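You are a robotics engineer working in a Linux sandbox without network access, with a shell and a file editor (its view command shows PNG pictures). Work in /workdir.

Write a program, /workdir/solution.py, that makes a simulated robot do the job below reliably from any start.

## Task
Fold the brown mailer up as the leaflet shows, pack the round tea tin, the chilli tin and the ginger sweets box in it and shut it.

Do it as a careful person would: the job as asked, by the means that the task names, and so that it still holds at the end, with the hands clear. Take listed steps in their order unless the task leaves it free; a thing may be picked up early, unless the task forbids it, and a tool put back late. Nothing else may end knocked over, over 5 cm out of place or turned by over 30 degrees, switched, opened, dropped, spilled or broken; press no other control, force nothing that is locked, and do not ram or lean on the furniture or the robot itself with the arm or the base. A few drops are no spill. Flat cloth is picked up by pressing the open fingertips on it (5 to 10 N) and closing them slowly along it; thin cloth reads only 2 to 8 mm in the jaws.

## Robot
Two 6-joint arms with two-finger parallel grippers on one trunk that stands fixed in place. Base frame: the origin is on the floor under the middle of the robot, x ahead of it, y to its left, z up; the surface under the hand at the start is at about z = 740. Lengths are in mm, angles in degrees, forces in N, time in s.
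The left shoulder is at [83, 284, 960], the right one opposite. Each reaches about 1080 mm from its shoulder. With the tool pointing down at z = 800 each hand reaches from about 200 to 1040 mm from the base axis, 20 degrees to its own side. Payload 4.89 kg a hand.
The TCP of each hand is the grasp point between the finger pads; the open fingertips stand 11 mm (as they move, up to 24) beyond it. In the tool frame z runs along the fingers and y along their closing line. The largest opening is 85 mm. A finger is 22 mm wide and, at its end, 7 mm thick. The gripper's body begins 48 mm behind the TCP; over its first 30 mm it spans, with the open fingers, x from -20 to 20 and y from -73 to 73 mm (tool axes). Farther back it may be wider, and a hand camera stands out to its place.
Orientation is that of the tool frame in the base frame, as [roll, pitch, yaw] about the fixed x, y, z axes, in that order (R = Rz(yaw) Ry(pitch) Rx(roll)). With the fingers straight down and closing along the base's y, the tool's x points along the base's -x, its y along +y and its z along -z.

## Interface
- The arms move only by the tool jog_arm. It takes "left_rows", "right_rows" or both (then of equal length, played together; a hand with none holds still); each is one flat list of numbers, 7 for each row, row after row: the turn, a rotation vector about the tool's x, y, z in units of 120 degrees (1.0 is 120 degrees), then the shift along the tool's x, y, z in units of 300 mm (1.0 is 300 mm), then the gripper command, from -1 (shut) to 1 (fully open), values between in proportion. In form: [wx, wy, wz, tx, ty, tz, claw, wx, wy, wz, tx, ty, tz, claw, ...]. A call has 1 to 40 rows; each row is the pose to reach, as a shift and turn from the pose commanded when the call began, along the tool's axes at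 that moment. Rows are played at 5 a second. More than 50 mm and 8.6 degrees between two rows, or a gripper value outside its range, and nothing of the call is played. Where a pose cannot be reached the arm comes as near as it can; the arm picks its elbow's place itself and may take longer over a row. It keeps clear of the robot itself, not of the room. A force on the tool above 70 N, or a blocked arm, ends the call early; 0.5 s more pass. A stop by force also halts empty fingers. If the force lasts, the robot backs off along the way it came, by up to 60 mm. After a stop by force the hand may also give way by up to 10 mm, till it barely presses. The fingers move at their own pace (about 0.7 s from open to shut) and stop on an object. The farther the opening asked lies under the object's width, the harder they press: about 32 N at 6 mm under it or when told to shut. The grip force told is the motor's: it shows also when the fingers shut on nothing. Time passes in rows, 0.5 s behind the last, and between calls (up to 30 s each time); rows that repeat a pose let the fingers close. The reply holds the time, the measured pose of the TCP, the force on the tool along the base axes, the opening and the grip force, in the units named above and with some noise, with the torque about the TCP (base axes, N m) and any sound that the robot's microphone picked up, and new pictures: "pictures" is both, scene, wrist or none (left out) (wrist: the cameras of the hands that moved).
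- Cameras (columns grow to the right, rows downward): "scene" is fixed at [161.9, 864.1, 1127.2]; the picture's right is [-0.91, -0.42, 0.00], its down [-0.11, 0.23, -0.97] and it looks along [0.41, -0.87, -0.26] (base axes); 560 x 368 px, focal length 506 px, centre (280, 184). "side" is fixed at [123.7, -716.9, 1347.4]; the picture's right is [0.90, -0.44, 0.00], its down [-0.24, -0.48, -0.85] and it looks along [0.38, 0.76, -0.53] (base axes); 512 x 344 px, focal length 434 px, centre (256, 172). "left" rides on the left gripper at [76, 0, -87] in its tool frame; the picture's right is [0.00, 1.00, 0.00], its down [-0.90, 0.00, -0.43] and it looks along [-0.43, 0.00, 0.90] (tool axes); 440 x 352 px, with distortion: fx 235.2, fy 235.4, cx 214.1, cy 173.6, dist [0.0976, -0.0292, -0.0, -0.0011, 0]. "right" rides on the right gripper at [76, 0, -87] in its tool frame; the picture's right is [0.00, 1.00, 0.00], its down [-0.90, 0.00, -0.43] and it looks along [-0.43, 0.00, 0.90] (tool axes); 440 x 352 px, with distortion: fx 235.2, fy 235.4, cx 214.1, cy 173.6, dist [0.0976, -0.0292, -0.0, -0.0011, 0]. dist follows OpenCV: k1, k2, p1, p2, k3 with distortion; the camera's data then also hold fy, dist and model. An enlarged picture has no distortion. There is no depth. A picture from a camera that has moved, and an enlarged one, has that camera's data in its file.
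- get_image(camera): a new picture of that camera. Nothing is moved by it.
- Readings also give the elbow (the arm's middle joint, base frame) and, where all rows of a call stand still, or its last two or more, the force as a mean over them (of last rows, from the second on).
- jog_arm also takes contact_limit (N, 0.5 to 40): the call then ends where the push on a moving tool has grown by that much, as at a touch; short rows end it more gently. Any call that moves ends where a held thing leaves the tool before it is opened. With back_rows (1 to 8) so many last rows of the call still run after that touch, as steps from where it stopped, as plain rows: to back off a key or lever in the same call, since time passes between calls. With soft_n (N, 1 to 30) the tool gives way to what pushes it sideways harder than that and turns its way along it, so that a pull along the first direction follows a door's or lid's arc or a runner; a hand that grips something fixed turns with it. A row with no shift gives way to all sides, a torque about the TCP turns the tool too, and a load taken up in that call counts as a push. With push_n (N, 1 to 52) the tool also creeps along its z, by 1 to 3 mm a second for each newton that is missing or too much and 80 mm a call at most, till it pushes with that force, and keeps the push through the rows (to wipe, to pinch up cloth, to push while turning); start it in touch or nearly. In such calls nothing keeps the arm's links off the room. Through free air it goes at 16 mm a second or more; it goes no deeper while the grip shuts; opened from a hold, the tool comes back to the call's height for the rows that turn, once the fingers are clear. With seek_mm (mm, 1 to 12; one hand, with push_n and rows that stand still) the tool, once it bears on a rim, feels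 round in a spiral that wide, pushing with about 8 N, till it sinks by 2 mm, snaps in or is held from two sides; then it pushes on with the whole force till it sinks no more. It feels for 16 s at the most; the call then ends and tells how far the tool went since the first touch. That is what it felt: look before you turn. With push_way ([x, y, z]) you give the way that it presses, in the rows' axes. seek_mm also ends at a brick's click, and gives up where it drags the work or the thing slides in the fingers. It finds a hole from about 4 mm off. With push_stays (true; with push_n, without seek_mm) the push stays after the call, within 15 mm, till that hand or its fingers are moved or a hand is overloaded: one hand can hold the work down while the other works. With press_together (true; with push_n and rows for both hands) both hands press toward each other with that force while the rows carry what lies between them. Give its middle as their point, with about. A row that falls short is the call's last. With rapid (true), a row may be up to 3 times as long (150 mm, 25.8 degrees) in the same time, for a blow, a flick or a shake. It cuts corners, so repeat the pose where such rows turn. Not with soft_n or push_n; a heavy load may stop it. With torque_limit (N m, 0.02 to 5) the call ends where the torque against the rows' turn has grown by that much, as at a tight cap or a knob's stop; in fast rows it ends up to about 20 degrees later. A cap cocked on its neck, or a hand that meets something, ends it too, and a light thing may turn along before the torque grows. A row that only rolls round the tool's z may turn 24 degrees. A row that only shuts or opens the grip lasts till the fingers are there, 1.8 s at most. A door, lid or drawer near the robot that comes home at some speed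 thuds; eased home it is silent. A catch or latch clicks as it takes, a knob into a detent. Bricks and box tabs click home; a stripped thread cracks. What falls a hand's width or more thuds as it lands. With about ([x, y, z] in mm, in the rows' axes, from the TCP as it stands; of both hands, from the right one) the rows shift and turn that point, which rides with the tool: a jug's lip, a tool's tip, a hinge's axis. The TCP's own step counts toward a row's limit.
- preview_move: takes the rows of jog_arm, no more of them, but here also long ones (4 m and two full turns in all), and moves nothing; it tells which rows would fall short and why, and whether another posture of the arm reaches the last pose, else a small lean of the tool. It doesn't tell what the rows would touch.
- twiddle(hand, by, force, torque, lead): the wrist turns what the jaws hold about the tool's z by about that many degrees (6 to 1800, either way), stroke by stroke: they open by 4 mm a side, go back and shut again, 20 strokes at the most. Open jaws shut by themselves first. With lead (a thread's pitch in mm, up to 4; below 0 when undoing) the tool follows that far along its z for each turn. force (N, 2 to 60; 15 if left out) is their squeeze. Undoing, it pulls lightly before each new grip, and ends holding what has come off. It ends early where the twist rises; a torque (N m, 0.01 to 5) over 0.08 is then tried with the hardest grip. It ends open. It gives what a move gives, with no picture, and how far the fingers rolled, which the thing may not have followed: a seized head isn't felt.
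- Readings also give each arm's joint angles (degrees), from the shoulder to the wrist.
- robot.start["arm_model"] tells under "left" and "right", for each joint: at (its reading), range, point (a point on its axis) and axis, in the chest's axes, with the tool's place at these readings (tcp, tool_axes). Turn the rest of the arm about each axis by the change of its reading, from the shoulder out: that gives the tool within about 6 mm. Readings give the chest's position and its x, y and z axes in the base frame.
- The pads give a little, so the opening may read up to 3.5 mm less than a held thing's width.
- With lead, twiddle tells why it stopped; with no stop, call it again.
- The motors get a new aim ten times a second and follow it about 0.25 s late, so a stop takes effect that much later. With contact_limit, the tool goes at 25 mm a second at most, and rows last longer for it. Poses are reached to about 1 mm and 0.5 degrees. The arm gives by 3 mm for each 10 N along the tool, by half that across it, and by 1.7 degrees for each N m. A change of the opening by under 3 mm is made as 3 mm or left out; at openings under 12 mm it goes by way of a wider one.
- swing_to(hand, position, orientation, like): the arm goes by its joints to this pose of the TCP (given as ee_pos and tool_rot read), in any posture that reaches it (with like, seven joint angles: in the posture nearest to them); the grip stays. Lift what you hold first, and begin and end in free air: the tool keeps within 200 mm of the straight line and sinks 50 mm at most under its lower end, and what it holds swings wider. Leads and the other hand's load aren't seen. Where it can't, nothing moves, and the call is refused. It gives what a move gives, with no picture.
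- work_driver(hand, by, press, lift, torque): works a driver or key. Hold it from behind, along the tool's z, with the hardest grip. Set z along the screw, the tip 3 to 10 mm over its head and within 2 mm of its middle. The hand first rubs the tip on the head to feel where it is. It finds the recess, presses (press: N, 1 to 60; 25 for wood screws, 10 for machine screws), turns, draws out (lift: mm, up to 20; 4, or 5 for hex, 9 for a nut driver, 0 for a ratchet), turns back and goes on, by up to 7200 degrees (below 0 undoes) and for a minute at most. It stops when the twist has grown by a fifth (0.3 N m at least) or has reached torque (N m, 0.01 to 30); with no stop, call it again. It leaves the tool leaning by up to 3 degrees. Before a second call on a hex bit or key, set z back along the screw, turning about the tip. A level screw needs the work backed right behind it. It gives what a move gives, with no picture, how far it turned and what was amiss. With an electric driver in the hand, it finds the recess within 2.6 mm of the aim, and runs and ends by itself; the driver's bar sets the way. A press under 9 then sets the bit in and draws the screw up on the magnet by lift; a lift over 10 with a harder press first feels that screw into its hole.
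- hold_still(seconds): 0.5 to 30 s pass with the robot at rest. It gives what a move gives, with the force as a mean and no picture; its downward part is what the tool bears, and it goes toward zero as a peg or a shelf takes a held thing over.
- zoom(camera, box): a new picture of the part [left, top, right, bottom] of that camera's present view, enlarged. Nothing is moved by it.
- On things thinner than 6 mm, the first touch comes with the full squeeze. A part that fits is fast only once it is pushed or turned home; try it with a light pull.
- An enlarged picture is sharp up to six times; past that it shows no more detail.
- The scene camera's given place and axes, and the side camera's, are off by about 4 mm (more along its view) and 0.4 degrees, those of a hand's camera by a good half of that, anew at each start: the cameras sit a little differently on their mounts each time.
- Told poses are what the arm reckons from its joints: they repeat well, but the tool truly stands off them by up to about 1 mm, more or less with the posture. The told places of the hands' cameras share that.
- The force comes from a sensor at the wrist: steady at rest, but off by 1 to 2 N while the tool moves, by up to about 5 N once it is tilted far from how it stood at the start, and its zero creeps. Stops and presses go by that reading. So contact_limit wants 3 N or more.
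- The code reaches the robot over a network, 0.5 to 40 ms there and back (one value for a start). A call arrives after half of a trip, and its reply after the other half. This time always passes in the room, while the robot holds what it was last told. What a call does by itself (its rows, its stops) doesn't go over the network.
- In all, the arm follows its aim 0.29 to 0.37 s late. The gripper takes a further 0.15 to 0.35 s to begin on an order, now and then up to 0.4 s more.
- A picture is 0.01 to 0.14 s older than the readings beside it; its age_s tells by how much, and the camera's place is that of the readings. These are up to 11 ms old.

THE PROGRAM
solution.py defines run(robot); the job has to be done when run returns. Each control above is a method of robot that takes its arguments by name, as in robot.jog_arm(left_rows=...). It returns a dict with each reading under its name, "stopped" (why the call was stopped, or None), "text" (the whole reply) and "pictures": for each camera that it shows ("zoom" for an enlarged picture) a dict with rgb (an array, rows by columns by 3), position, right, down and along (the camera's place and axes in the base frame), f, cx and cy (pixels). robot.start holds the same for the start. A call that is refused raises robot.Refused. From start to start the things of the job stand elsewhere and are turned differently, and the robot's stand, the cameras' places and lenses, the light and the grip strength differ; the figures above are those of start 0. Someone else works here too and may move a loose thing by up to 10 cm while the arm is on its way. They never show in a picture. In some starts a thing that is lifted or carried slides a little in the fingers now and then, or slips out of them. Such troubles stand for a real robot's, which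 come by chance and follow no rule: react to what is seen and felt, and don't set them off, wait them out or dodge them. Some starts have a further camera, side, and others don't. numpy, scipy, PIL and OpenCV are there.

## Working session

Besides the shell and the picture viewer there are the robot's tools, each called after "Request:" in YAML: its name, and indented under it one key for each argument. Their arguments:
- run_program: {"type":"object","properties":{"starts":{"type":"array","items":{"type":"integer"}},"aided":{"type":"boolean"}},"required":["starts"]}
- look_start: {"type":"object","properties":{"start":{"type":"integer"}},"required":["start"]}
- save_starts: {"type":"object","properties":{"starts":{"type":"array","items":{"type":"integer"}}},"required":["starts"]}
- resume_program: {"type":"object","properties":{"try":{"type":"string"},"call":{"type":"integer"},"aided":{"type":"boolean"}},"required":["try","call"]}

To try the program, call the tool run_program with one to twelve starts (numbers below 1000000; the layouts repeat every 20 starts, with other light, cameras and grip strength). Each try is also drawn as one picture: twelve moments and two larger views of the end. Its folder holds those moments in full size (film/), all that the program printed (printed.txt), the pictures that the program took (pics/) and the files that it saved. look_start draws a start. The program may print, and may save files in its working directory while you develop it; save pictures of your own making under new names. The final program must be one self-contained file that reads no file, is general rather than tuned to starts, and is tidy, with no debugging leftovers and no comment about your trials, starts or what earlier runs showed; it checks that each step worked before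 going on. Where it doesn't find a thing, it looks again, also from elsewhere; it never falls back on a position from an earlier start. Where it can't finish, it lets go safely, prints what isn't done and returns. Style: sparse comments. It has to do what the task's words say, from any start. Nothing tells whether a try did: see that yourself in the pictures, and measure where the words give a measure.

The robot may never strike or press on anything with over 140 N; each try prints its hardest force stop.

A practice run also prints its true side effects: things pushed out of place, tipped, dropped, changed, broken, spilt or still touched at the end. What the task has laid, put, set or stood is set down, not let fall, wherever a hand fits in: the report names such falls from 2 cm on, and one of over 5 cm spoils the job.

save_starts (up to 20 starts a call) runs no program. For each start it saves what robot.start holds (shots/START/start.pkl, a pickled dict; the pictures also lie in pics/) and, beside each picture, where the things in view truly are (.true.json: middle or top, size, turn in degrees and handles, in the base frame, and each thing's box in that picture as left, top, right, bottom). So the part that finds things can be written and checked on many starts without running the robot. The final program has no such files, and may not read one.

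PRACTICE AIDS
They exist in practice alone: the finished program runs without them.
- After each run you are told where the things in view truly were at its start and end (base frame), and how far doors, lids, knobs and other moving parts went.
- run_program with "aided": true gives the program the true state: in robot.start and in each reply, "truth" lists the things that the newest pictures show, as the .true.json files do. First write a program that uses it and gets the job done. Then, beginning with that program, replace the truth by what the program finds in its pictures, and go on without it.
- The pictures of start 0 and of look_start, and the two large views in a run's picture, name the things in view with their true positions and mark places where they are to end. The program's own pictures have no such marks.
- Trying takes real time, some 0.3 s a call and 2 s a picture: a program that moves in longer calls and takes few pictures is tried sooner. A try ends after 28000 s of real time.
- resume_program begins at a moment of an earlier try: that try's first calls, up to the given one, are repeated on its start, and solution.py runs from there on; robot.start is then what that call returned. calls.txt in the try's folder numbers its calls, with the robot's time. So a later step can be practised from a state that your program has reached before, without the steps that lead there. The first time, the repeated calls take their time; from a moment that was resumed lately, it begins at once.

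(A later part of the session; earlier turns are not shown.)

Request:
run_program:
  starts: [220,221,222,223,224,225,226,227,228,229,240,260]
  aided: true

```text
start 220: the program ran to its end; ended at 805 s after 294 calls; force stops 0; side effects: none; picture: runs/099_start220/film.png
truly, at the start (base frame, mm): brown mailer middle [385.0, -142.0, 741.0], turned -62.0 degrees; round tea tin middle [376.0, 140.0, 751.0], turned -87.0 degrees; brown mailer inside top [388.0, -140.0, 743.0], turned -62.0 degrees; chilli tin middle [497.0, 220.0, 752.0], turned 73.0 degrees; ginger sweets box middle [600.0, 159.0, 750.0], turned -26.0 degrees; mailer leaflet middle [784.0, -208.0, 873.0], turned -99.0 degrees; brown mailer right back ear middle [508.0, -199.0, 741.0], turned to 0.0 degrees (shut 90.0, open 0.0); brown mailer right inner wall middle [471.0, -303.0, 741.0], turned to 0.0 degrees (shut 90.0, open 0.0); brown mailer right lid wing middle [578.0, -151.0, 741.0], turned to 0.0 degrees (shut 90.0, open 0.0); brown mailer right wall top middle [456.0, -275.0, 741.0], turned to 0.0 degrees (shut 90.0, open 0.0); brown mailer right outer wall middle [440.0, -246.0, 741.0], turned to -0.0 degrees (shut 90.0, open 0.0); brown mailer back wall middle [459.0, -102.0, 741.0], turned to -0.0 degrees (shut 90.0, open 0.0); brown mailer right front ear middle [363.0, -276.0, 741.0], turned to -0.0 degrees (shut 90.0, open 0.0); brown mailer lid middle [531.0, -64.0, 741.0], turned to -0.0 degrees (shut 90.0, open 0.0); brown mailer tuck flap middle [600.0, -27.0, 741.0], turned to -0.0 degrees (shut 90.0, open 0.0); tea towel middle [494.0, -579.0, 760.0], its own corners [[497.0, -574.0, 741.0], [414.0, -477.0, 744.0], [557.0, -537.0, 741.0],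 [481.0, -739.0, 741.0]], 27% lying open
truly, at the end (base frame, mm): brown mailer middle [483.0, -139.0, 741.0], turned -90.0 degrees; round tea tin middle [506.0, -180.0, 754.0], turned -84.0 degrees; brown mailer inside top [487.0, -139.0, 743.0], turned -90.0 degrees; chilli tin middle [457.0, -181.0, 755.0], turned 74.0 degrees; ginger sweets box middle [482.0, -116.0, 753.0], turned 0.0 degrees; brown mailer left wall top middle [483.0, -54.0, 801.0], turned to 87.5 degrees (shut 90.0, open 0.0); brown mailer right wall top middle [482.0, -224.0, 801.0], turned to 88.8 degrees (shut 90.0, open 0.0); brown mailer left outer wall middle [483.0, -50.0, 771.0], turned to 89.5 degrees (shut 90.0, open 0.0); brown mailer right outer wall middle [482.0, -227.0, 771.0], turned to 89.5 degrees (shut 90.0, open 0.0); brown mailer left front ear middle [452.0, -54.0, 770.0], turned to 89.5 degrees (shut 90.0, open 0.0); brown mailer left lid wing middle [483.0, -63.0, 778.0], turned to 94.3 degrees (shut 90.0, open 0.0); brown mailer left inner wall middle [483.0, -57.0, 772.0], turned to 91.8 degrees (shut 90.0, open 0.0); brown mailer right lid wing middle [483.0, -214.0, 778.0], turned to 94.5 degrees (shut 90.0, open 0.0); brown mailer right front ear middle [452.0, -224.0, 770.0], turned to 89.5 degrees (shut 90.0, open 0.0); brown mailer right inner wall middle [482.0, -220.0, 772.0], turned to 90.5 degrees (shut 90.0, open 0.0); brown mailer left back ear middle [513.0, -54.0, 769.0], turned to 89.5 degrees (shut 90.0, open 0.0)
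truly, parts that move: brown mailer right back ear turns from 90 (shut) to 0 (open) degrees: 0 at the start, -8.1 to 147.2 on the way, 89.5 at the end; brown mailer right inner wall turns from 90 (shut) to 0 (open) degrees: 0 at the start, 0 to 109 on the way, 90.5 at the end; brown mailer right lid wing turns from 90 (shut) to 0 (open) degrees: 0 at the start, 0 to 159.1 on the way, 94.5 at the end; brown mailer right wall top turns from 90 (shut) to 0 (open) degrees: 0 at the start, 0 to 98.5 on the way, 88.8 at the end; brown mailer right outer wall turns from 90 (shut) to 0 (open) degrees: -0 at the start, -0.2 to 90.4 on the way, 89.5 at the end; brown mailer back wall turns from 90 (shut) to 0 (open) degrees: -0 at the start, -0.1 to 144.7 on the way, 91.1 at the end; brown mailer right front ear turns from 90 (shut) to 0 (open) degrees: -0 at the start, -22.3 to 156.6 on the way, 89.5 at the end; brown mailer lid turns from 90 (shut) to 0 (open) degrees: -0 at the start, -1.7 to 89.9 on the way, 89.9 at the end

start 221: the program ran to its end; ended at 824 s after 289 calls; force stops 0; side effects: none; picture: runs/099_start221/film.png
truly, at the start (base frame, mm): brown mailer middle [326.0, -143.0, 741.0], turned -95.0 degrees; round tea tin middle [383.0, 136.0, 751.0], turned 86.0 degrees; brown mailer inside top [330.0, -144.0, 743.0], turned -95.0 degrees; chilli tin middle [463.0, 154.0, 752.0], turned 150.0 degrees; ginger sweets box middle [562.0, 128.0, 750.0], turned -12.0 degrees; mailer leaflet middle [766.0, -160.0, 873.0], turned -94.0 degrees; brown mailer tuck flap middle [568.0, -167.0, 741.0], turned to -0.0 degrees (shut 90.0, open 0.0); brown mailer right lid wing middle [482.0, -257.0, 741.0], turned to 0.0 degrees (shut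 90.0, open 0.0); brown mailer lid middle [491.0, -159.0, 741.0], turned to -0.0 degrees (shut 90.0, open 0.0); brown mailer right back ear middle [397.0, -259.0, 741.0], turned to 0.0 degrees (shut 90.0, open 0.0); brown mailer left inner wall middle [343.0, 39.0, 741.0], turned to 0.0 degrees (shut 90.0, open 0.0); brown mailer left lid wing middle [501.0, -61.0, 741.0], turned to 0.0 degrees (shut 90.0, open 0.0); brown mailer left back ear middle [418.0, -43.0, 741.0], turned to 0.0 degrees (shut 90.0, open 0.0); brown mailer back wall middle [409.0, -151.0, 741.0], turned to -0.0 degrees (shut 90.0, open 0.0); brown mailer left wall top middle [340.0, 7.0, 741.0], turned to 0.0 degrees (shut 90.0, open 0.0); tea towel middle [444.0, -579.0, 760.0], its own corners [[447.0, -574.0, 741.0], [365.0, -477.0, 744.0], [507.0, -537.0, 741.0], [431.0, -738.0, 741.0]], 27% lying open
truly, at the end (base frame, mm): brown mailer middle [483.0, -139.0, 741.0], turned -90.0 degrees; round tea tin middle [503.0, -179.0, 754.0], turned 83.0 degrees; brown mailer inside top [487.0, -139.0, 743.0], turned -90.0 degrees; chilli tin middle [458.0, -180.0, 755.0], turned 147.0 degrees; ginger sweets box middle [482.0, -116.0, 753.0], turned 0.0 degrees; brown mailer left wall top middle [483.0, -54.0, 801.0], turned to 86.7 degrees (shut 90.0, open 0.0); brown mailer right wall top middle [482.0, -224.0, 801.0], turned to 87.8 degrees (shut 90.0, open 0.0); brown mailer left outer wall middle [483.0, -50.0, 771.0], turned to 89.5 degrees (shut 90.0, open 0.0); brown mailer right outer wall middle [482.0, -228.0, 771.0], turned to 89.5 degrees (shut 90.0, open 0.0); brown mailer left lid wing middle [483.0, -63.0, 778.0], turned to 93.8 degrees (shut 90.0, open 0.0); brown mailer left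 front ear middle [452.0, -54.0, 770.0], turned to 89.5 degrees (shut 90.0, open 0.0); brown mailer left inner wall middle [483.0, -58.0, 772.0], turned to 92.6 degrees (shut 90.0, open 0.0); brown mailer right lid wing middle [483.0, -215.0, 778.0], turned to 93.7 degrees (shut 90.0, open 0.0); brown mailer right front ear middle [452.0, -224.0, 770.0], turned to 89.5 degrees (shut 90.0, open 0.0); brown mailer right inner wall middle [482.0, -220.0, 772.0], turned to 91.5 degrees (shut 90.0, open 0.0); brown mailer left back ear middle [513.0, -54.0, 769.0], turned to 89.5 degrees (shut 90.0, open 0.0)
truly, parts that move: brown mailer tuck flap turns from 90 (shut) to 0 (open) degrees: -0 at the start, -0.6 to 106.1 on the way, 89.6 at the end; brown mailer right lid wing turns from 90 (shut) to 0 (open) degrees: 0 at the start, 0 to 157.8 on the way, 93.7 at the end; brown mailer lid turns from 90 (shut) to 0 (open) degrees: -0 at the start, -1.5 to 90 on the way, 90 at the end; brown mailer right back ear turns from 90 (shut) to 0 (open) degrees: 0 at the start, -7.7 to 148.9 on the way, 89.7 at the end; brown mailer left inner wall turns from 90 (shut) to 0 (open) degrees: 0 at the start, 0 to 106.1 on the way, 92.6 at the end; brown mailer left lid wing turns from 90 (shut) to 0 (open) degrees: 0 at the start, 0 to 157.8 on the way, 93.8 at the end; brown mailer left back ear turns from 90 (shut) to 0 (open) degrees: 0 at the start, -18.9 to 147.9 on the way, 89.5 at the end; brown mailer back wall turns from 90 (shut) to 0 (open) degrees: -0 at the start, -0.1 to 144.5 on the way, 91.1 at the end

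start 222: the program ran to its end; ended at 778 s after 265 calls; force stops 0; side effects: none; picture: runs/099_start222/film.png
truly, at the start (base frame, mm): brown mailer middle [420.0, -97.0, 741.0], turned -105.0 degrees; round tea tin middle [421.0, 197.0, 751.0], turned -92.0 degrees; brown mailer inside top [424.0, -98.0, 743.0], turned -105.0 degrees; chilli tin middle [491.0, 265.0, 752.0], turned 1.0 degrees; ginger sweets box middle [639.0, 160.0, 750.0], turned -112.0 degrees; brown mailer tuck flap middle [656.0, -159.0, 741.0], turned to -0.0 degrees (shut 90.0, open 0.0); brown mailer lid middle [580.0, -139.0, 741.0], turned to -0.0 degrees (shut 90.0, open 0.0); brown mailer right lid wing middle [556.0, -235.0, 741.0], turned to 0.0 degrees (shut 90.0, open 0.0); mailer leaflet middle [843.0, -125.0, 873.0], turned -91.0 degrees; brown mailer back wall middle [501.0, -118.0, 741.0], turned to -0.0 degrees (shut 90.0, open 0.0); brown mailer right back ear middle [472.0, -223.0, 741.0], turned to 0.0 degrees (shut 90.0, open 0.0); brown mailer left lid wing middle [605.0, -44.0, 741.0], turned to 0.0 degrees (shut 90.0, open 0.0); brown mailer left back ear middle [527.0, -13.0, 741.0], turned to 0.0 degrees (shut 90.0, open 0.0); brown mailer right outer wall middle [390.0, -212.0, 741.0], turned to -0.0 degrees (shut 90.0, open 0.0); brown mailer right wall top middle [382.0, -243.0, 741.0], turned to 0.0 degrees (shut 90.0, open 0.0); brown mailer right inner wall middle [374.0, -275.0, 741.0], turned to 0.0 degrees (shut 90.0, open 0.0)
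truly, at the end (base frame, mm): brown mailer middle [484.0, -140.0, 741.0], turned -90.0 degrees; round tea tin middle [505.0, -181.0, 754.0], turned -94.0 degrees; brown mailer inside top [488.0, -140.0, 743.0], turned -90.0 degrees; ginger sweets box middle [484.0, -118.0, 753.0], turned 180.0 degrees; brown mailer left wall top middle [485.0, -54.0, 801.0], turned to 87.9 degrees (shut 90.0, open 0.0); brown mailer right wall top middle [484.0, -225.0, 801.0], turned to 89.1 degrees (shut 90.0, open 0.0); brown mailer left outer wall middle [485.0, -51.0, 771.0], turned to 89.5 degrees (shut 90.0, open 0.0); brown mailer right outer wall middle [484.0, -228.0, 771.0], turned to 89.5 degrees (shut 90.0, open 0.0); brown mailer left lid wing middle [485.0, -63.0, 778.0], turned to 92.3 degrees (shut 90.0, open 0.0); brown mailer left front ear middle [454.0, -54.0, 770.0], turned to 89.5 degrees (shut 90.0, open 0.0); brown mailer right lid wing middle [484.0, -216.0, 778.0], turned to 90.5 degrees (shut 90.0, open 0.0); brown mailer left inner wall middle [485.0, -58.0, 772.0], turned to 91.4 degrees (shut 90.0, open 0.0); brown mailer right front ear middle [453.0, -225.0, 770.0], turned to 89.5 degrees (shut 90.0, open 0.0); brown mailer right inner wall middle [484.0, -221.0, 772.0], turned to 90.2 degrees (shut 90.0, open 0.0); brown mailer left back ear middle [514.0, -55.0, 769.0], turned to 89.5 degrees (shut 90.0, open 0.0); brown mailer right back ear middle [513.0, -225.0, 769.0], turned to 89.5 degrees (shut 90.0, open 0.0)
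truly, parts that move: brown mailer tuck flap turns from 90 (shut) to 0 (open) degrees: -0 at the start, -0.3 to 108.7 on the way, 89.6 at the end; brown mailer lid turns from 90 (shut) to 0 (open) degrees: -0 at the start, -2.2 to 90 on the way, 90 at the end; brown mailer right lid wing turns from 90 (shut) to 0 (open) degrees: 0 at the start, 0 to 152.9 on the way, 90.5 at the end; brown mailer back wall turns from 90 (shut) to 0 (open) degrees: -0 at the start, -0.1 to 144.7 on the way, 91.1 at the end; brown mailer right back ear turns from 90 (shut) to 0 (open) degrees: 0 at the start, -8.1 to 149.1 on the way, 89.5 at the end; brown mailer left lid wing turns from 90 (shut) to 0 (open) degrees: 0 at the start, -0.1 to 156.8 on the way, 92.3 at the end; brown mailer left back ear turns from 90 (shut) to 0 (open) degrees: 0 at the start, -19.6 to 150.7 on the way, 89.5 at the end; brown mailer right outer wall turns from 90 (shut) to 0 (open) degrees: -0 at the start, -0.1 to 90.5 on the way, 89.5 at the end

start 223: the program ran to its end; ended at 827 s after 281 calls; force stops 0; side effects: none; picture: runs/099_start223/film.png
truly, at the start (base frame, mm): brown mailer middle [439.0, -174.0, 741.0], turned -116.0 degrees; round tea tin middle [442.0, 84.0, 751.0], turned -79.0 degrees; brown mailer inside top [443.0, -176.0, 743.0], turned -116.0 degrees; chilli tin middle [564.0, 177.0, 752.0], turned -100.0 degrees; ginger sweets box middle [602.0, 87.0, 750.0], turned 100.0 degrees; mailer leaflet middle [856.0, -240.0, 873.0], turned -96.0 degrees; brown mailer tuck flap middle [659.0, -280.0, 741.0], turned to -0.0 degrees (shut 90.0, open 0.0); brown mailer right lid wing middle [546.0, -335.0, 741.0], turned to 0.0 degrees (shut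 90.0, open 0.0); brown mailer lid middle [588.0, -246.0, 741.0], turned to -0.0 degrees (shut 90.0, open 0.0); brown mailer right back ear middle [466.0, -308.0, 741.0], turned to 0.0 degrees (shut 90.0, open 0.0); brown mailer left lid wing middle [632.0, -157.0, 741.0], turned to 0.0 degrees (shut 90.0, open 0.0); brown mailer back wall middle [515.0, -210.0, 741.0], turned to -0.0 degrees (shut 90.0, open 0.0); brown mailer left inner wall middle [519.0, -9.0, 741.0], turned to 0.0 degrees (shut 90.0, open 0.0); brown mailer left wall top middle [505.0, -38.0, 741.0], turned to 0.0 degrees (shut 90.0, open 0.0); brown mailer left back ear middle [560.0, -112.0, 741.0], turned to 0.0 degrees (shut 90.0, open 0.0); tea towel middle [544.0, -629.0, 760.0], its own corners [[547.0, -624.0, 741.0], [465.0, -527.0, 744.0], [607.0, -587.0, 741.0], [531.0, -788.0, 741.0]], 27% lying open
truly, at the end (base frame, mm): brown mailer middle [483.0, -139.0, 741.0], turned -90.0 degrees; round tea tin middle [505.0, -178.0, 754.0], turned -80.0 degrees; brown mailer inside top [487.0, -139.0, 743.0], turned -90.0 degrees; chilli tin middle [459.0, -180.0, 755.0], turned -99.0 degrees; ginger sweets box middle [480.0, -116.0, 753.0], turned 179.0 degrees; brown mailer left wall top middle [483.0, -54.0, 801.0], turned to 87.7 degrees (shut 90.0, open 0.0); brown mailer right wall top middle [483.0, -224.0, 801.0], turned to 86.1 degrees (shut 90.0, open 0.0); brown mailer left outer wall middle [483.0, -51.0, 771.0], turned to 89.5 degrees (shut 90.0, open 0.0); brown mailer right outer wall middle [483.0, -228.0, 771.0], turned to 89.6 degrees (shut 90.0, open 0.0); brown mailer left lid wing middle [483.0, -64.0, 778.0], turned to 93.4 degrees (shut 90.0, open 0.0); brown mailer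 left front ear middle [453.0, -54.0, 770.0], turned to 89.5 degrees (shut 90.0, open 0.0); brown mailer right lid wing middle [483.0, -215.0, 778.0], turned to 93.0 degrees (shut 90.0, open 0.0); brown mailer right front ear middle [452.0, -224.0, 770.0], turned to 89.6 degrees (shut 90.0, open 0.0); brown mailer left inner wall middle [483.0, -58.0, 772.0], turned to 91.6 degrees (shut 90.0, open 0.0); brown mailer right inner wall middle [483.0, -221.0, 772.0], turned to 93.7 degrees (shut 90.0, open 0.0); brown mailer left back ear middle [513.0, -54.0, 769.0], turned to 89.5 degrees (shut 90.0, open 0.0)
truly, parts that move: brown mailer tuck flap turns from 90 (shut) to 0 (open) degrees: -0 at the start, -0.5 to 107.1 on the way, 89.7 at the end; brown mailer right lid wing turns from 90 (shut) to 0 (open) degrees: 0 at the start, 0 to 157.6 on the way, 93 at the end; brown mailer lid turns from 90 (shut) to 0 (open) degrees: -0 at the start, -1.5 to 89.9 on the way, 89.9 at the end; brown mailer right back ear turns from 90 (shut) to 0 (open) degrees: 0 at the start, -7.5 to 149.9 on the way, 89.8 at the end; brown mailer left lid wing turns from 90 (shut) to 0 (open) degrees: 0 at the start, 0 to 157.3 on the way, 93.4 at the end; brown mailer back wall turns from 90 (shut) to 0 (open) degrees: -0 at the start, -0.1 to 144.3 on the way, 91.1 at the end; brown mailer left inner wall turns from 90 (shut) to 0 (open) degrees: 0 at the start, 0 to 108.9 on the way, 91.6 at the end; brown mailer left wall top turns from 90 (shut) to 0 (open) degrees: 0 at the start, -1 to 99.3 on the way, 87.7 at the end

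start 224: the program ran to its end; ended at 814 s after 288 calls; force stops 0; side effects: none; picture: runs/099_start224/film.png
truly, at the start (base frame, mm): brown mailer middle [317.0, -120.0, 741.0], turned -84.0 degrees; round tea tin middle [361.0, 188.0, 751.0], turned -100.0 degrees; brown mailer inside top [321.0, -119.0, 743.0], turned -84.0 degrees; chilli tin middle [456.0, 214.0, 752.0], turned 76.0 degrees; ginger sweets box middle [530.0, 113.0, 750.0], turned 87.0 degrees; brown mailer right lid wing middle [492.0, -202.0, 741.0], turned to 0.0 degrees (shut 90.0, open 0.0); mailer leaflet middle [750.0, -154.0, 873.0], turned -97.0 degrees; brown mailer right back ear middle [410.0, -220.0, 741.0], turned to 0.0 degrees (shut 90.0, open 0.0); brown mailer lid middle [482.0, -104.0, 741.0], turned to -0.0 degrees (shut 90.0, open 0.0); brown mailer tuck flap middle [560.0, -96.0, 741.0], turned to -0.0 degrees (shut 90.0, open 0.0); brown mailer back wall middle [401.0, -111.0, 741.0], turned to -0.0 degrees (shut 90.0, open 0.0); brown mailer right outer wall middle [329.0, -237.0, 741.0], turned to -0.0 degrees (shut 90.0, open 0.0); brown mailer right wall top middle [332.0, -270.0, 741.0], turned to 0.0 degrees (shut 90.0, open 0.0); brown mailer right inner wall middle [335.0, -302.0, 741.0], turned to 0.0 degrees (shut 90.0, open 0.0); brown mailer left lid wing middle [473.0, -5.0, 741.0], turned to 0.0 degrees (shut 90.0, open 0.0); brown mailer left back ear middle [389.0, -4.0, 741.0], turned to 0.0 degrees (shut 90.0, open 0.0)
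truly, at the end (base frame, mm): brown mailer middle [471.0, -140.0, 741.0], turned -90.0 degrees; brown mailer inside top [475.0, -140.0, 743.0], turned -90.0 degrees; ginger sweets box middle [470.0, -117.0, 753.0], turned 0.0 degrees; brown mailer left wall top middle [471.0, -55.0, 801.0], turned to 87.9 degrees (shut 90.0, open 0.0); brown mailer right wall top middle [470.0, -225.0, 801.0], turned to 88.4 degrees (shut 90.0, open 0.0); brown mailer left outer wall middle [471.0, -51.0, 771.0], turned to 89.5 degrees (shut 90.0, open 0.0); brown mailer right outer wall middle [470.0, -229.0, 771.0], turned to 89.5 degrees (shut 90.0, open 0.0); brown mailer left lid wing middle [471.0, -65.0, 778.0], turned to 94.3 degrees (shut 90.0, open 0.0); brown mailer left front ear middle [440.0, -55.0, 770.0], turned to 89.5 degrees (shut 90.0, open 0.0); brown mailer left inner wall middle [471.0, -59.0, 772.0], turned to 91.4 degrees (shut 90.0, open 0.0); brown mailer right lid wing middle [471.0, -215.0, 778.0], turned to 95.8 degrees (shut 90.0, open 0.0); brown mailer right front ear middle [440.0, -225.0, 770.0], turned to 89.6 degrees (shut 90.0, open 0.0); brown mailer right inner wall middle [470.0, -221.0, 772.0], turned to 90.9 degrees (shut 90.0, open 0.0); brown mailer left back ear middle [501.0, -55.0, 769.0], turned to 89.5 degrees (shut 90.0, open 0.0); brown mailer right back ear middle [500.0, -225.0, 769.0], turned to 89.5 degrees (shut 90.0, open 0.0); tea towel middle [444.0, -529.0, 760.0], its own corners [[447.0, -524.0, 741.0], [364.0, -427.0, 744.0], [507.0, -487.0, 741.0], [431.0, -689.0, 741.0]], 27% lying open
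truly, parts that move: brown mailer right lid wing turns from 90 (shut) to 0 (open) degrees: 0 at the start, 0 to 161.7 on the way, 95.8 at the end; brown mailer right back ear turns from 90 (shut) to 0 (open) degrees: 0 at the start, -8.2 to 150.7 on the way, 89.5 at the end; brown mailer lid turns from 90 (shut) to 0 (open) degrees: -0 at the start, -1.5 to 89.8 on the way, 89.7 at the end; brown mailer tuck flap turns from 90 (shut) to 0 (open) degrees: -0 at the start, -0 to 111.4 on the way, 89.8 at the end; brown mailer back wall turns from 90 (shut) to 0 (open) degrees: -0 at the start, -0.1 to 144.8 on the way, 91.1 at the end; brown mailer right outer wall turns from 90 (shut) to 0 (open) degrees: -0 at the start, -0.1 to 90.4 on the way, 89.5 at the end; brown mailer right wall top turns from 90 (shut) to 0 (open) degrees: 0 at the start, 0 to 98.7 on the way, 88.4 at the end; brown mailer right inner wall turns from 90 (shut) to 0 (open) degrees: 0 at the start, 0 to 109.2 on the way, 90.9 at the end

start 225: the program ran to its end; ended at 830 s after 292 calls; force stops 0; side effects: none; picture: runs/099_start225/film.png
truly, at the start (base frame, mm): brown mailer middle [312.0, -111.0, 741.0], turned -99.0 degrees; round tea tin middle [367.0, 157.0, 751.0], turned -146.0 degrees; brown mailer inside top [316.0, -111.0, 743.0], turned -99.0 degrees; chilli tin middle [442.0, 271.0, 752.0], turned -152.0 degrees; ginger sweets box middle [536.0, 215.0, 750.0], turned -32.0 degrees; mailer leaflet middle [767.0, -115.0, 873.0], turned -91.0 degrees; brown mailer tuck flap middle [553.0, -150.0, 741.0], turned to -0.0 degrees (shut 90.0, open 0.0); brown mailer lid middle [476.0, -137.0, 741.0], turned to -0.0 degrees (shut 90.0, open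 0.0); brown mailer right lid wing middle [460.0, -235.0, 741.0], turned to 0.0 degrees (shut 90.0, open 0.0); brown mailer left lid wing middle [492.0, -40.0, 741.0], turned to 0.0 degrees (shut 90.0, open 0.0); brown mailer back wall middle [395.0, -124.0, 741.0], turned to -0.0 degrees (shut 90.0, open 0.0); brown mailer right back ear middle [376.0, -231.0, 741.0], turned to 0.0 degrees (shut 90.0, open 0.0); brown mailer left back ear middle [411.0, -17.0, 741.0], turned to 0.0 degrees (shut 90.0, open 0.0)
truly, at the end (base frame, mm): brown mailer middle [482.0, -139.0, 741.0], turned -90.0 degrees; brown mailer inside top [486.0, -139.0, 743.0], turned -90.0 degrees; ginger sweets box middle [483.0, -117.0, 753.0], turned 0.0 degrees; brown mailer left wall top middle [483.0, -54.0, 801.0], turned to 87.9 degrees (shut 90.0, open 0.0); brown mailer right wall top middle [482.0, -224.0, 801.0], turned to 89.2 degrees (shut 90.0, open 0.0); brown mailer left outer wall middle [483.0, -51.0, 771.0], turned to 89.5 degrees (shut 90.0, open 0.0); brown mailer right outer wall middle [482.0, -228.0, 771.0], turned to 89.5 degrees (shut 90.0, open 0.0); brown mailer left front ear middle [452.0, -54.0, 770.0], turned to 89.5 degrees (shut 90.0, open 0.0); brown mailer left lid wing middle [483.0, -64.0, 778.0], turned to 94.7 degrees (shut 90.0, open 0.0); brown mailer left inner wall middle [483.0, -58.0, 772.0], turned to 91.4 degrees (shut 90.0, open 0.0); brown mailer right front ear middle [451.0, -224.0, 770.0], turned to 89.5 degrees (shut 90.0, open 0.0); brown mailer right lid wing middle [482.0, -215.0, 778.0], turned to 94.1 degrees (shut 90.0, open 0.0); brown mailer right inner wall middle [482.0, -221.0, 772.0], turned to 90.1 degrees (shut 90.0, open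 0.0); brown mailer left back ear middle [512.0, -54.0, 769.0], turned to 89.5 degrees (shut 90.0, open 0.0); brown mailer right back ear middle [511.0, -224.0, 769.0], turned to 89.5 degrees (shut 90.0, open 0.0); tea towel middle [444.0, -529.0, 760.0], its own corners [[447.0, -524.0, 741.0], [364.0, -427.0, 744.0], [507.0, -487.0, 741.0], [431.0, -689.0, 741.0]], 27% lying open
truly, parts that move: brown mailer tuck flap turns from 90 (shut) to 0 (open) degrees: -0 at the start, -0.1 to 106.9 on the way, 89.1 at the end; brown mailer lid turns from 90 (shut) to 0 (open) degrees: -0 at the start, -1.6 to 90.5 on the way, 90.5 at the end; brown mailer right lid wing turns from 90 (shut) to 0 (open) degrees: 0 at the start, 0 to 158.8 on the way, 94.1 at the end; brown mailer left lid wing turns from 90 (shut) to 0 (open) degrees: 0 at the start, 0 to 159.6 on the way, 94.7 at the end; brown mailer back wall turns from 90 (shut) to 0 (open) degrees: -0 at the start, -0 to 144.9 on the way, 91.1 at the end; brown mailer right back ear turns from 90 (shut) to 0 (open) degrees: 0 at the start, -8.5 to 150.4 on the way, 89.5 at the end; brown mailer left back ear turns from 90 (shut) to 0 (open) degrees: 0 at the start, -20.1 to 150.9 on the way, 89.5 at the end; brown mailer right outer wall turns from 90 (shut) to 0 (open) degrees: -0 at the start, -0.1 to 90.4 on the way, 89.5 at the end

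start 226: the program ran to its end; ended at 784 s after 264 calls; force stops 0; side effects: none; picture: runs/099_start226/film.png
truly, at the start (base frame, mm): brown mailer middle [445.0, -131.0, 741.0], turned -83.0 degrees; round tea tin middle [396.0, 175.0, 751.0], turned -105.0 degrees; brown mailer inside top [449.0, -131.0, 743.0], turned -83.0 degrees; chilli tin middle [515.0, 178.0, 752.0], turned 173.0 degrees; ginger sweets box middle [673.0, 89.0, 750.0], turned -119.0 degrees; mailer leaflet middle [865.0, -141.0, 873.0], turned -85.0 degrees; brown mailer right lid wing middle [621.0, -209.0, 741.0], turned to 0.0 degrees (shut 90.0, open 0.0); brown mailer right back ear middle [539.0, -229.0, 741.0], turned to 0.0 degrees (shut 90.0, open 0.0); brown mailer tuck flap middle [686.0, -102.0, 741.0], turned to -0.0 degrees (shut 90.0, open 0.0); brown mailer lid middle [609.0, -111.0, 741.0], turned to -0.0 degrees (shut 90.0, open 0.0); brown mailer right inner wall middle [467.0, -313.0, 741.0], turned to 0.0 degrees (shut 90.0, open 0.0); brown mailer right wall top middle [463.0, -281.0, 741.0], turned to 0.0 degrees (shut 90.0, open 0.0); brown mailer right outer wall middle [459.0, -249.0, 741.0], turned to -0.0 degrees (shut 90.0, open 0.0); brown mailer back wall middle [528.0, -121.0, 741.0], turned to -0.0 degrees (shut 90.0, open 0.0); tea towel middle [544.0, -579.0, 760.0], its own corners [[547.0, -574.0, 741.0], [465.0, -477.0, 744.0], [607.0, -537.0, 741.0], [531.0, -738.0, 741.0]], 27% lying open; brown mailer left inner wall middle [422.0, 50.0, 741.0], turned to 0.0 degrees (shut 90.0, open 0.0)
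truly, at the end (base frame, mm): brown mailer middle [481.0, -140.0, 741.0], turned -90.0 degrees; round tea tin middle [503.0, -181.0, 754.0], turned -104.0 degrees; brown mailer inside top [485.0, -140.0, 743.0], turned -90.0 degrees; chilli tin middle [455.0, -182.0, 755.0], turned 171.0 degrees; ginger sweets box middle [480.0, -118.0, 753.0], turned -180.0 degrees; brown mailer right wall top middle [481.0, -226.0, 801.0], turned to 87.5 degrees (shut 90.0, open 0.0); brown mailer left wall top middle [481.0, -55.0, 801.0], turned to 85.0 degrees (shut 90.0, open 0.0); brown mailer right outer wall middle [481.0, -229.0, 771.0], turned to 89.5 degrees (shut 90.0, open 0.0); brown mailer left outer wall middle [481.0, -52.0, 771.0], turned to 89.5 degrees (shut 90.0, open 0.0); brown mailer right lid wing middle [481.0, -217.0, 778.0], turned to 91.9 degrees (shut 90.0, open 0.0); brown mailer right front ear middle [450.0, -226.0, 770.0], turned to 89.5 degrees (shut 90.0, open 0.0); brown mailer right inner wall middle [481.0, -222.0, 772.0], turned to 91.8 degrees (shut 90.0, open 0.0); brown mailer left lid wing middle [481.0, -66.0, 779.0], turned to 96.4 degrees (shut 90.0, open 0.0); brown mailer left front ear middle [450.0, -55.0, 770.0], turned to 89.5 degrees (shut 90.0, open 0.0); brown mailer left inner wall middle [481.0, -59.0, 772.0], turned to 94.2 degrees (shut 90.0, open 0.0); brown mailer right back ear middle [510.0, -226.0, 769.0], turned to 89.5 degrees (shut 90.0, open 0.0)
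truly, parts that move: brown mailer right lid wing turns from 90 (shut) to 0 (open) degrees: 0 at the start, 0 to 154.7 on the way, 91.9 at the end; brown mailer right back ear turns from 90 (shut) to 0 (open) degrees: 0 at the start, -7.9 to 148.5 on the way, 89.5 at the end; brown mailer tuck flap turns from 90 (shut) to 0 (open) degrees: -0 at the start, -0 to 112.1 on the way, 90.2 at the end; brown mailer lid turns from 90 (shut) to 0 (open) degrees: -0 at the start, -2.2 to 89.4 on the way, 89.4 at the end; brown mailer right inner wall turns from 90 (shut) to 0 (open) degrees: 0 at the start, 0 to 108.9 on the way, 91.8 at the end; brown mailer right wall top turns from 90 (shut) to 0 (open) degrees: 0 at the start, 0 to 98.5 on the way, 87.5 at the end; brown mailer right outer wall turns from 90 (shut) to 0 (open) degrees: -0 at the start, -0.2 to 90.4 on the way, 89.5 at the end; brown mailer back wall turns from 90 (shut) to 0 (open) degrees: -0 at the start, -0.1 to 144.5 on the way, 91.1 at the end

start 227: the program ran to its end; ended at 794 s after 285 calls; force stops 0; side effects: none; picture: runs/099_start227/film.png
truly, at the start (base frame, mm): brown mailer middle [452.0, -156.0, 741.0], turned -106.0 degrees; round tea tin middle [415.0, 90.0, 751.0], turned 94.0 degrees; brown mailer inside top [456.0, -157.0, 743.0], turned -106.0 degrees; chilli tin middle [509.0, 202.0, 752.0], turned -108.0 degrees; ginger sweets box middle [595.0, 95.0, 750.0], turned -68.0 degrees; brown mailer right back ear middle [501.0, -283.0, 741.0], turned to 0.0 degrees (shut 90.0, open 0.0); brown mailer right lid wing middle [585.0, -296.0, 741.0], turned to 0.0 degrees (shut 90.0, open 0.0); brown mailer right outer wall middle [420.0, -269.0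, 741.0], turned to -0.0 degrees (shut 90.0, open 0.0); brown mailer back wall middle [532.0, -179.0, 741.0], turned to -0.0 degrees (shut 90.0, open 0.0); brown mailer right wall top middle [411.0, -301.0, 741.0], turned to 0.0 degrees (shut 90.0, open 0.0); brown mailer lid middle [611.0, -201.0, 741.0], turned to -0.0 degrees (shut 90.0, open 0.0); brown mailer right inner wall middle [402.0, -332.0, 741.0], turned to 0.0 degrees (shut 90.0, open 0.0); brown mailer tuck flap middle [686.0, -222.0, 741.0], turned to -0.0 degrees (shut 90.0, open 0.0); brown mailer right front ear middle [343.0, -238.0, 741.0], turned to -0.0 degrees (shut 90.0, open 0.0); brown mailer left lid wing middle [638.0, -106.0, 741.0], turned to 0.0 degrees (shut 90.0, open 0.0); brown mailer left back ear middle [560.0, -74.0, 741.0], turned to 0.0 degrees (shut 90.0, open 0.0)
truly, at the end (base frame, mm): brown mailer middle [482.0, -140.0, 741.0], turned -90.0 degrees; round tea tin middle [505.0, -180.0, 754.0], turned 99.0 degrees; brown mailer inside top [486.0, -140.0, 743.0], turned -90.0 degrees; ginger sweets box middle [482.0, -116.0, 753.0], turned 0.0 degrees; brown mailer left wall top middle [482.0, -55.0, 801.0], turned to 87.2 degrees (shut 90.0, open 0.0); brown mailer right wall top middle [481.0, -225.0, 801.0], turned to 84.4 degrees (shut 90.0, open 0.0); brown mailer left outer wall middle [482.0, -51.0, 771.0], turned to 89.5 degrees (shut 90.0, open 0.0); brown mailer right outer wall middle [481.0, -228.0, 771.0], turned to 89.5 degrees (shut 90.0, open 0.0); brown mailer left front ear middle [452.0, -54.0, 770.0], turned to 89.5 degrees (shut 90.0, open 0.0); brown mailer left lid wing middle [483.0, -65.0, 778.0], turned to 94.7 degrees (shut 90.0, open 0.0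); brown mailer right lid wing middle [482.0, -215.0, 778.0], turned to 94.1 degrees (shut 90.0, open 0.0); brown mailer left inner wall middle [482.0, -58.0, 772.0], turned to 92.1 degrees (shut 90.0, open 0.0); brown mailer right front ear middle [451.0, -225.0, 770.0], turned to 89.5 degrees (shut 90.0, open 0.0); brown mailer right inner wall middle [481.0, -221.0, 772.0], turned to 94.9 degrees (shut 90.0, open 0.0); brown mailer left back ear middle [512.0, -55.0, 769.0], turned to 89.5 degrees (shut 90.0, open 0.0); brown mailer right back ear middle [511.0, -225.0, 769.0], turned to 89.5 degrees (shut 90.0, open 0.0)
truly, parts that move: brown mailer right back ear turns from 90 (shut) to 0 (open) degrees: 0 at the start, -8 to 148.5 on the way, 89.5 at the end; brown mailer right lid wing turns from 90 (shut) to 0 (open) degrees: 0 at the start, 0 to 159.2 on the way, 94.1 at the end; brown mailer right outer wall turns from 90 (shut) to 0 (open) degrees: -0 at the start, -0.1 to 90.4 on the way, 89.5 at the end; brown mailer back wall turns from 90 (shut) to 0 (open) degrees: -0 at the start, -0.1 to 144.6 on the way, 90.9 at the end; brown mailer right wall top turns from 90 (shut) to 0 (open) degrees: 0 at the start, 0 to 98.4 on the way, 84.4 at the end; brown mailer lid turns from 90 (shut) to 0 (open) degrees: -0 at the start, -1.8 to 90.1 on the way, 90.1 at the end; brown mailer right inner wall turns from 90 (shut) to 0 (open) degrees: 0 at the start, -0.1 to 110.1 on the way, 94.9 at the end; brown mailer tuck flap turns from 90 (shut) to 0 (open) degrees: -0 at the start, -0 to 110.5 on the way, 89.5 at the end

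start 228: the program ran to its end; ended at 810 s after 300 calls; force stops 0; side effects: none; picture: runs/099_start228/film.png
truly, at the start (base frame, mm): brown mailer middle [316.0, -231.0, 741.0], turned -103.0 degrees; round tea tin middle [334.0, 36.0, 751.0], turned -126.0 degrees; brown mailer inside top [320.0, -232.0, 743.0], turned -103.0 degrees; chilli tin middle [407.0, 133.0, 752.0], turned 17.0 degrees; ginger sweets box middle [527.0, -31.0, 750.0], turned 49.0 degrees; brown mailer right lid wing middle [455.0, -365.0, 741.0], turned to 0.0 degrees (shut 90.0, open 0.0); brown mailer right back ear middle [371.0, -355.0, 741.0], turned to 0.0 degrees (shut 90.0, open 0.0); brown mailer lid middle [477.0, -269.0, 741.0], turned to -0.0 degrees (shut 90.0, open 0.0); brown mailer tuck flap middle [553.0, -287.0, 741.0], turned to -0.0 degrees (shut 90.0, open 0.0); brown mailer back wall middle [397.0, -250.0, 741.0], turned to -0.0 degrees (shut 90.0, open 0.0); brown mailer right wall top middle [281.0, -377.0, 741.0], turned to 0.0 degrees (shut 90.0, open 0.0); brown mailer right outer wall middle [289.0, -345.0, 741.0], turned to -0.0 degrees (shut 90.0, open 0.0); brown mailer right inner wall middle [274.0, -409.0, 741.0], turned to 0.0 degrees (shut 90.0, open 0.0); brown mailer left inner wall middle [358.0, -52.0, 741.0], turned to 0.0 degrees (shut 90.0, open 0.0); brown mailer left wall top middle [350.0, -84.0, 741.0], turned to 0.0 degrees (shut 90.0, open 0.0); brown mailer left lid wing middle [500.0, -173.0, 741.0], turned to 0.0 degrees (shut 90.0, open 0.0)
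truly, at the end (base frame, mm): brown mailer middle [473.0, -140.0, 741.0], turned -90.0 degrees; round tea tin middle [493.0, -181.0, 754.0], turned -126.0 degrees; brown mailer inside top [477.0, -140.0, 743.0], turned -90.0 degrees; chilli tin middle [447.0, -181.0, 755.0], turned 13.0 degrees; ginger sweets box middle [471.0, -117.0, 753.0], turned -1.0 degrees; brown mailer left wall top middle [473.0, -55.0, 801.0], turned to 87.1 degrees (shut 90.0, open 0.0); brown mailer right wall top middle [472.0, -225.0, 801.0], turned to 87.9 degrees (shut 90.0, open 0.0); brown mailer left outer wall middle [473.0, -51.0, 771.0], turned to 89.5 degrees (shut 90.0, open 0.0); brown mailer right outer wall middle [472.0, -228.0, 771.0], turned to 89.5 degrees (shut 90.0, open 0.0); brown mailer left front ear middle [443.0, -54.0, 770.0], turned to 89.5 degrees (shut 90.0, open 0.0); brown mailer right lid wing middle [473.0, -216.0, 778.0], turned to 91.9 degrees (shut 90.0, open 0.0); brown mailer left lid wing middle [474.0, -64.0, 778.0], turned to 93.9 degrees (shut 90.0, open 0.0); brown mailer left inner wall middle [473.0, -58.0, 772.0], turned to 92.2 degrees (shut 90.0, open 0.0); brown mailer right front ear middle [442.0, -225.0, 770.0], turned to 89.5 degrees (shut 90.0, open 0.0); brown mailer right inner wall middle [473.0, -221.0, 772.0], turned to 91.4 degrees (shut 90.0, open 0.0); brown mailer left back ear middle [503.0, -55.0, 769.0], turned to 89.5 degrees (shut 90.0, open 0.0)
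truly, parts that move: brown mailer right lid wing turns from 90 (shut) to 0 (open) degrees: 0 at the start, 0 to 154.9 on the way, 91.9 at the end; brown mailer right back ear turns from 90 (shut) to 0 (open) degrees: 0 at the start, -8.9 to 148.8 on the way, 90 at the end; brown mailer lid turns from 90 (shut) to 0 (open) degrees: -0 at the start, -2.3 to 90.4 on the way, 90.4 at the end; brown mailer tuck flap turns from 90 (shut) to 0 (open) degrees: -0 at the start, -0.1 to 111.6 on the way, 89.2 at the end; brown mailer back wall turns from 90 (shut) to 0 (open) degrees: -0 at the start, -0.1 to 145.3 on the way, 90.9 at the end; brown mailer right wall top turns from 90 (shut) to 0 (open) degrees: 0 at the start, 0 to 98.7 on the way, 87.9 at the end; brown mailer right outer wall turns from 90 (shut) to 0 (open) degrees: -0 at the start, -0.1 to 90.4 on the way, 89.5 at the end; brown mailer right inner wall turns from 90 (shut) to 0 (open) degrees: 0 at the start, 0 to 108.8 on the way, 91.4 at the end

start 229: the program ran to its end; ended at 845 s after 315 calls; force stops 0; side effects: none; picture: runs/099_start229/film.png
truly, at the start (base frame, mm): brown mailer middle [324.0, -206.0, 741.0], turned -78.0 degrees; round tea tin middle [362.0, 62.0, 751.0], turned -90.0 degrees; brown mailer inside top [328.0, -205.0, 743.0], turned -78.0 degrees; chilli tin middle [416.0, 199.0, 752.0], turned -84.0 degrees; ginger sweets box middle [482.0, 82.0, 750.0], turned 7.0 degrees; mailer leaflet middle [755.0, -182.0, 873.0], turned -86.0 degrees; brown mailer right lid wing middle [506.0, -269.0, 741.0], turned to 0.0 degrees (shut 90.0, open 0.0); brown mailer tuck flap middle [562.0, -157.0, 741.0], turned to -0.0 degrees (shut 90.0,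 open 0.0); brown mailer right back ear middle [426.0, -296.0, 741.0], turned to 0.0 degrees (shut 90.0, open 0.0); brown mailer lid middle [486.0, -173.0, 741.0], turned to -0.0 degrees (shut 90.0, open 0.0); brown mailer back wall middle [406.0, -189.0, 741.0], turned to -0.0 degrees (shut 90.0, open 0.0); brown mailer right inner wall middle [360.0, -385.0, 741.0], turned to 0.0 degrees (shut 90.0, open 0.0); brown mailer right wall top middle [354.0, -354.0, 741.0], turned to 0.0 degrees (shut 90.0, open 0.0); brown mailer right outer wall middle [347.0, -321.0, 741.0], turned to -0.0 degrees (shut 90.0, open 0.0); brown mailer left lid wing middle [466.0, -76.0, 741.0], turned to 0.0 degrees (shut 90.0, open 0.0); tea towel middle [444.0, -629.0, 760.0], its own corners [[447.0, -624.0, 741.0], [365.0, -527.0, 744.0], [507.0, -587.0, 741.0], [431.0, -788.0, 741.0]], 27% lying open
truly, at the end (base frame, mm): brown mailer middle [474.0, -140.0, 741.0], turned -90.0 degrees; round tea tin middle [495.0, -181.0, 754.0], turned -91.0 degrees; brown mailer inside top [478.0, -140.0, 743.0], turned -90.0 degrees; chilli tin middle [449.0, -182.0, 755.0], turned -82.0 degrees; ginger sweets box middle [473.0, -117.0, 753.0], turned 0.0 degrees; brown mailer left wall top middle [474.0, -54.0, 801.0], turned to 87.2 degrees (shut 90.0, open 0.0); brown mailer right wall top middle [473.0, -225.0, 801.0], turned to 86.4 degrees (shut 90.0, open 0.0); brown mailer left outer wall middle [474.0, -51.0, 771.0], turned to 89.5 degrees (shut 90.0, open 0.0); brown mailer right outer wall middle [473.0, -228.0, 771.0], turned to 89.5 degrees (shut 90.0, open 0.0); brown mailer left front ear middle [443.0, -54.0, 770.0], turned to 89.5 degrees (shut 90.0, open 0.0); brown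 mailer left lid wing middle [474.0, -64.0, 778.0], turned to 93.9 degrees (shut 90.0, open 0.0); brown mailer right lid wing middle [474.0, -216.0, 778.0], turned to 92.2 degrees (shut 90.0, open 0.0); brown mailer left inner wall middle [474.0, -58.0, 772.0], turned to 92.1 degrees (shut 90.0, open 0.0); brown mailer right front ear middle [443.0, -225.0, 770.0], turned to 89.5 degrees (shut 90.0, open 0.0); brown mailer right inner wall middle [473.0, -221.0, 772.0], turned to 92.9 degrees (shut 90.0, open 0.0); brown mailer left back ear middle [503.0, -55.0, 769.0], turned to 89.5 degrees (shut 90.0, open 0.0)
truly, parts that move: brown mailer right lid wing turns from 90 (shut) to 0 (open) degrees: 0 at the start, 0 to 155.4 on the way, 92.2 at the end; brown mailer tuck flap turns from 90 (shut) to 0 (open) degrees: -0 at the start, -0 to 107.5 on the way, 89.3 at the end; brown mailer right back ear turns from 90 (shut) to 0 (open) degrees: 0 at the start, -9.2 to 147.2 on the way, 89.9 at the end; brown mailer lid turns from 90 (shut) to 0 (open) degrees: -0 at the start, -2.3 to 90.3 on the way, 90.3 at the end; brown mailer back wall turns from 90 (shut) to 0 (open) degrees: -0 at the start, -0.1 to 145.4 on the way, 91 at the end; brown mailer right inner wall turns from 90 (shut) to 0 (open) degrees: 0 at the start, 0 to 109.9 on the way, 92.9 at the end; brown mailer right wall top turns from 90 (shut) to 0 (open) degrees: 0 at the start, 0 to 98.6 on the way, 86.4 at the end; brown mailer right outer wall turns from 90 (shut) to 0 (open) degrees: -0 at the start, -0.1 to 90.4 on the way, 89.5 at the end

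start 240: the program ran to its end; ended at 839 s after 300 calls; force stops 0; side effects: none; picture: runs/099_start240/film.png
truly, at the start (base frame, mm): brown mailer middle [385.0, -142.0, 741.0], turned -62.0 degrees; round tea tin middle [376.0, 140.0, 751.0], turned -87.0 degrees; brown mailer inside top [388.0, -140.0, 743.0], turned -62.0 degrees; chilli tin middle [497.0, 220.0, 752.0], turned 73.0 degrees; ginger sweets box middle [600.0, 159.0, 750.0], turned -26.0 degrees; brown mailer right back ear middle [508.0, -199.0, 741.0], turned to 0.0 degrees (shut 90.0, open 0.0); brown mailer right lid wing middle [578.0, -151.0, 741.0], turned to 0.0 degrees (shut 90.0, open 0.0); mailer leaflet middle [784.0, -208.0, 873.0], turned -99.0 degrees; brown mailer right wall top middle [456.0, -275.0, 741.0], turned to 0.0 degrees (shut 90.0, open 0.0); brown mailer right inner wall middle [471.0, -303.0, 741.0], turned to 0.0 degrees (shut 90.0, open 0.0); brown mailer right outer wall middle [440.0, -246.0, 741.0], turned to -0.0 degrees (shut 90.0, open 0.0); brown mailer lid middle [531.0, -64.0, 741.0], turned to -0.0 degrees (shut 90.0, open 0.0); brown mailer back wall middle [459.0, -102.0, 741.0], turned to -0.0 degrees (shut 90.0, open 0.0); brown mailer tuck flap middle [600.0, -27.0, 741.0], turned to -0.0 degrees (shut 90.0, open 0.0); brown mailer right front ear middle [363.0, -276.0, 741.0], turned to -0.0 degrees (shut 90.0, open 0.0); brown mailer left lid wing middle [485.0, 23.0, 741.0], turned to 0.0 degrees (shut 90.0, open 0.0)
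truly, at the end (base frame, mm): brown mailer middle [482.0, -139.0, 741.0], turned -90.0 degrees; round tea tin middle [503.0, -179.0, 754.0], turned -85.0 degrees; brown mailer inside top [486.0, -139.0, 743.0], turned -90.0 degrees; ginger sweets box middle [480.0, -116.0, 753.0], turned 0.0 degrees; brown mailer left wall top middle [482.0, -54.0, 801.0], turned to 84.4 degrees (shut 90.0, open 0.0); brown mailer right wall top middle [481.0, -224.0, 801.0], turned to 90.4 degrees (shut 90.0, open 0.0); brown mailer left outer wall middle [482.0, -50.0, 771.0], turned to 89.6 degrees (shut 90.0, open 0.0); brown mailer right outer wall middle [481.0, -227.0, 771.0], turned to 89.5 degrees (shut 90.0, open 0.0); brown mailer left front ear middle [452.0, -54.0, 770.0], turned to 89.5 degrees (shut 90.0, open 0.0); brown mailer left lid wing middle [483.0, -63.0, 777.0], turned to 92.9 degrees (shut 90.0, open 0.0); brown mailer left inner wall middle [482.0, -58.0, 772.0], turned to 94.9 degrees (shut 90.0, open 0.0); brown mailer right lid wing middle [482.0, -215.0, 777.0], turned to 93.3 degrees (shut 90.0, open 0.0); brown mailer right front ear middle [451.0, -224.0, 770.0], turned to 89.5 degrees (shut 90.0, open 0.0); brown mailer right inner wall middle [481.0, -220.0, 771.0], turned to 88.9 degrees (shut 90.0, open 0.0); brown mailer left back ear middle [512.0, -54.0, 769.0], turned to 89.5 degrees (shut 90.0, open 0.0); brown mailer right back ear middle [511.0, -224.0, 769.0], turned to 89.5 degrees (shut 90.0, open 0.0)
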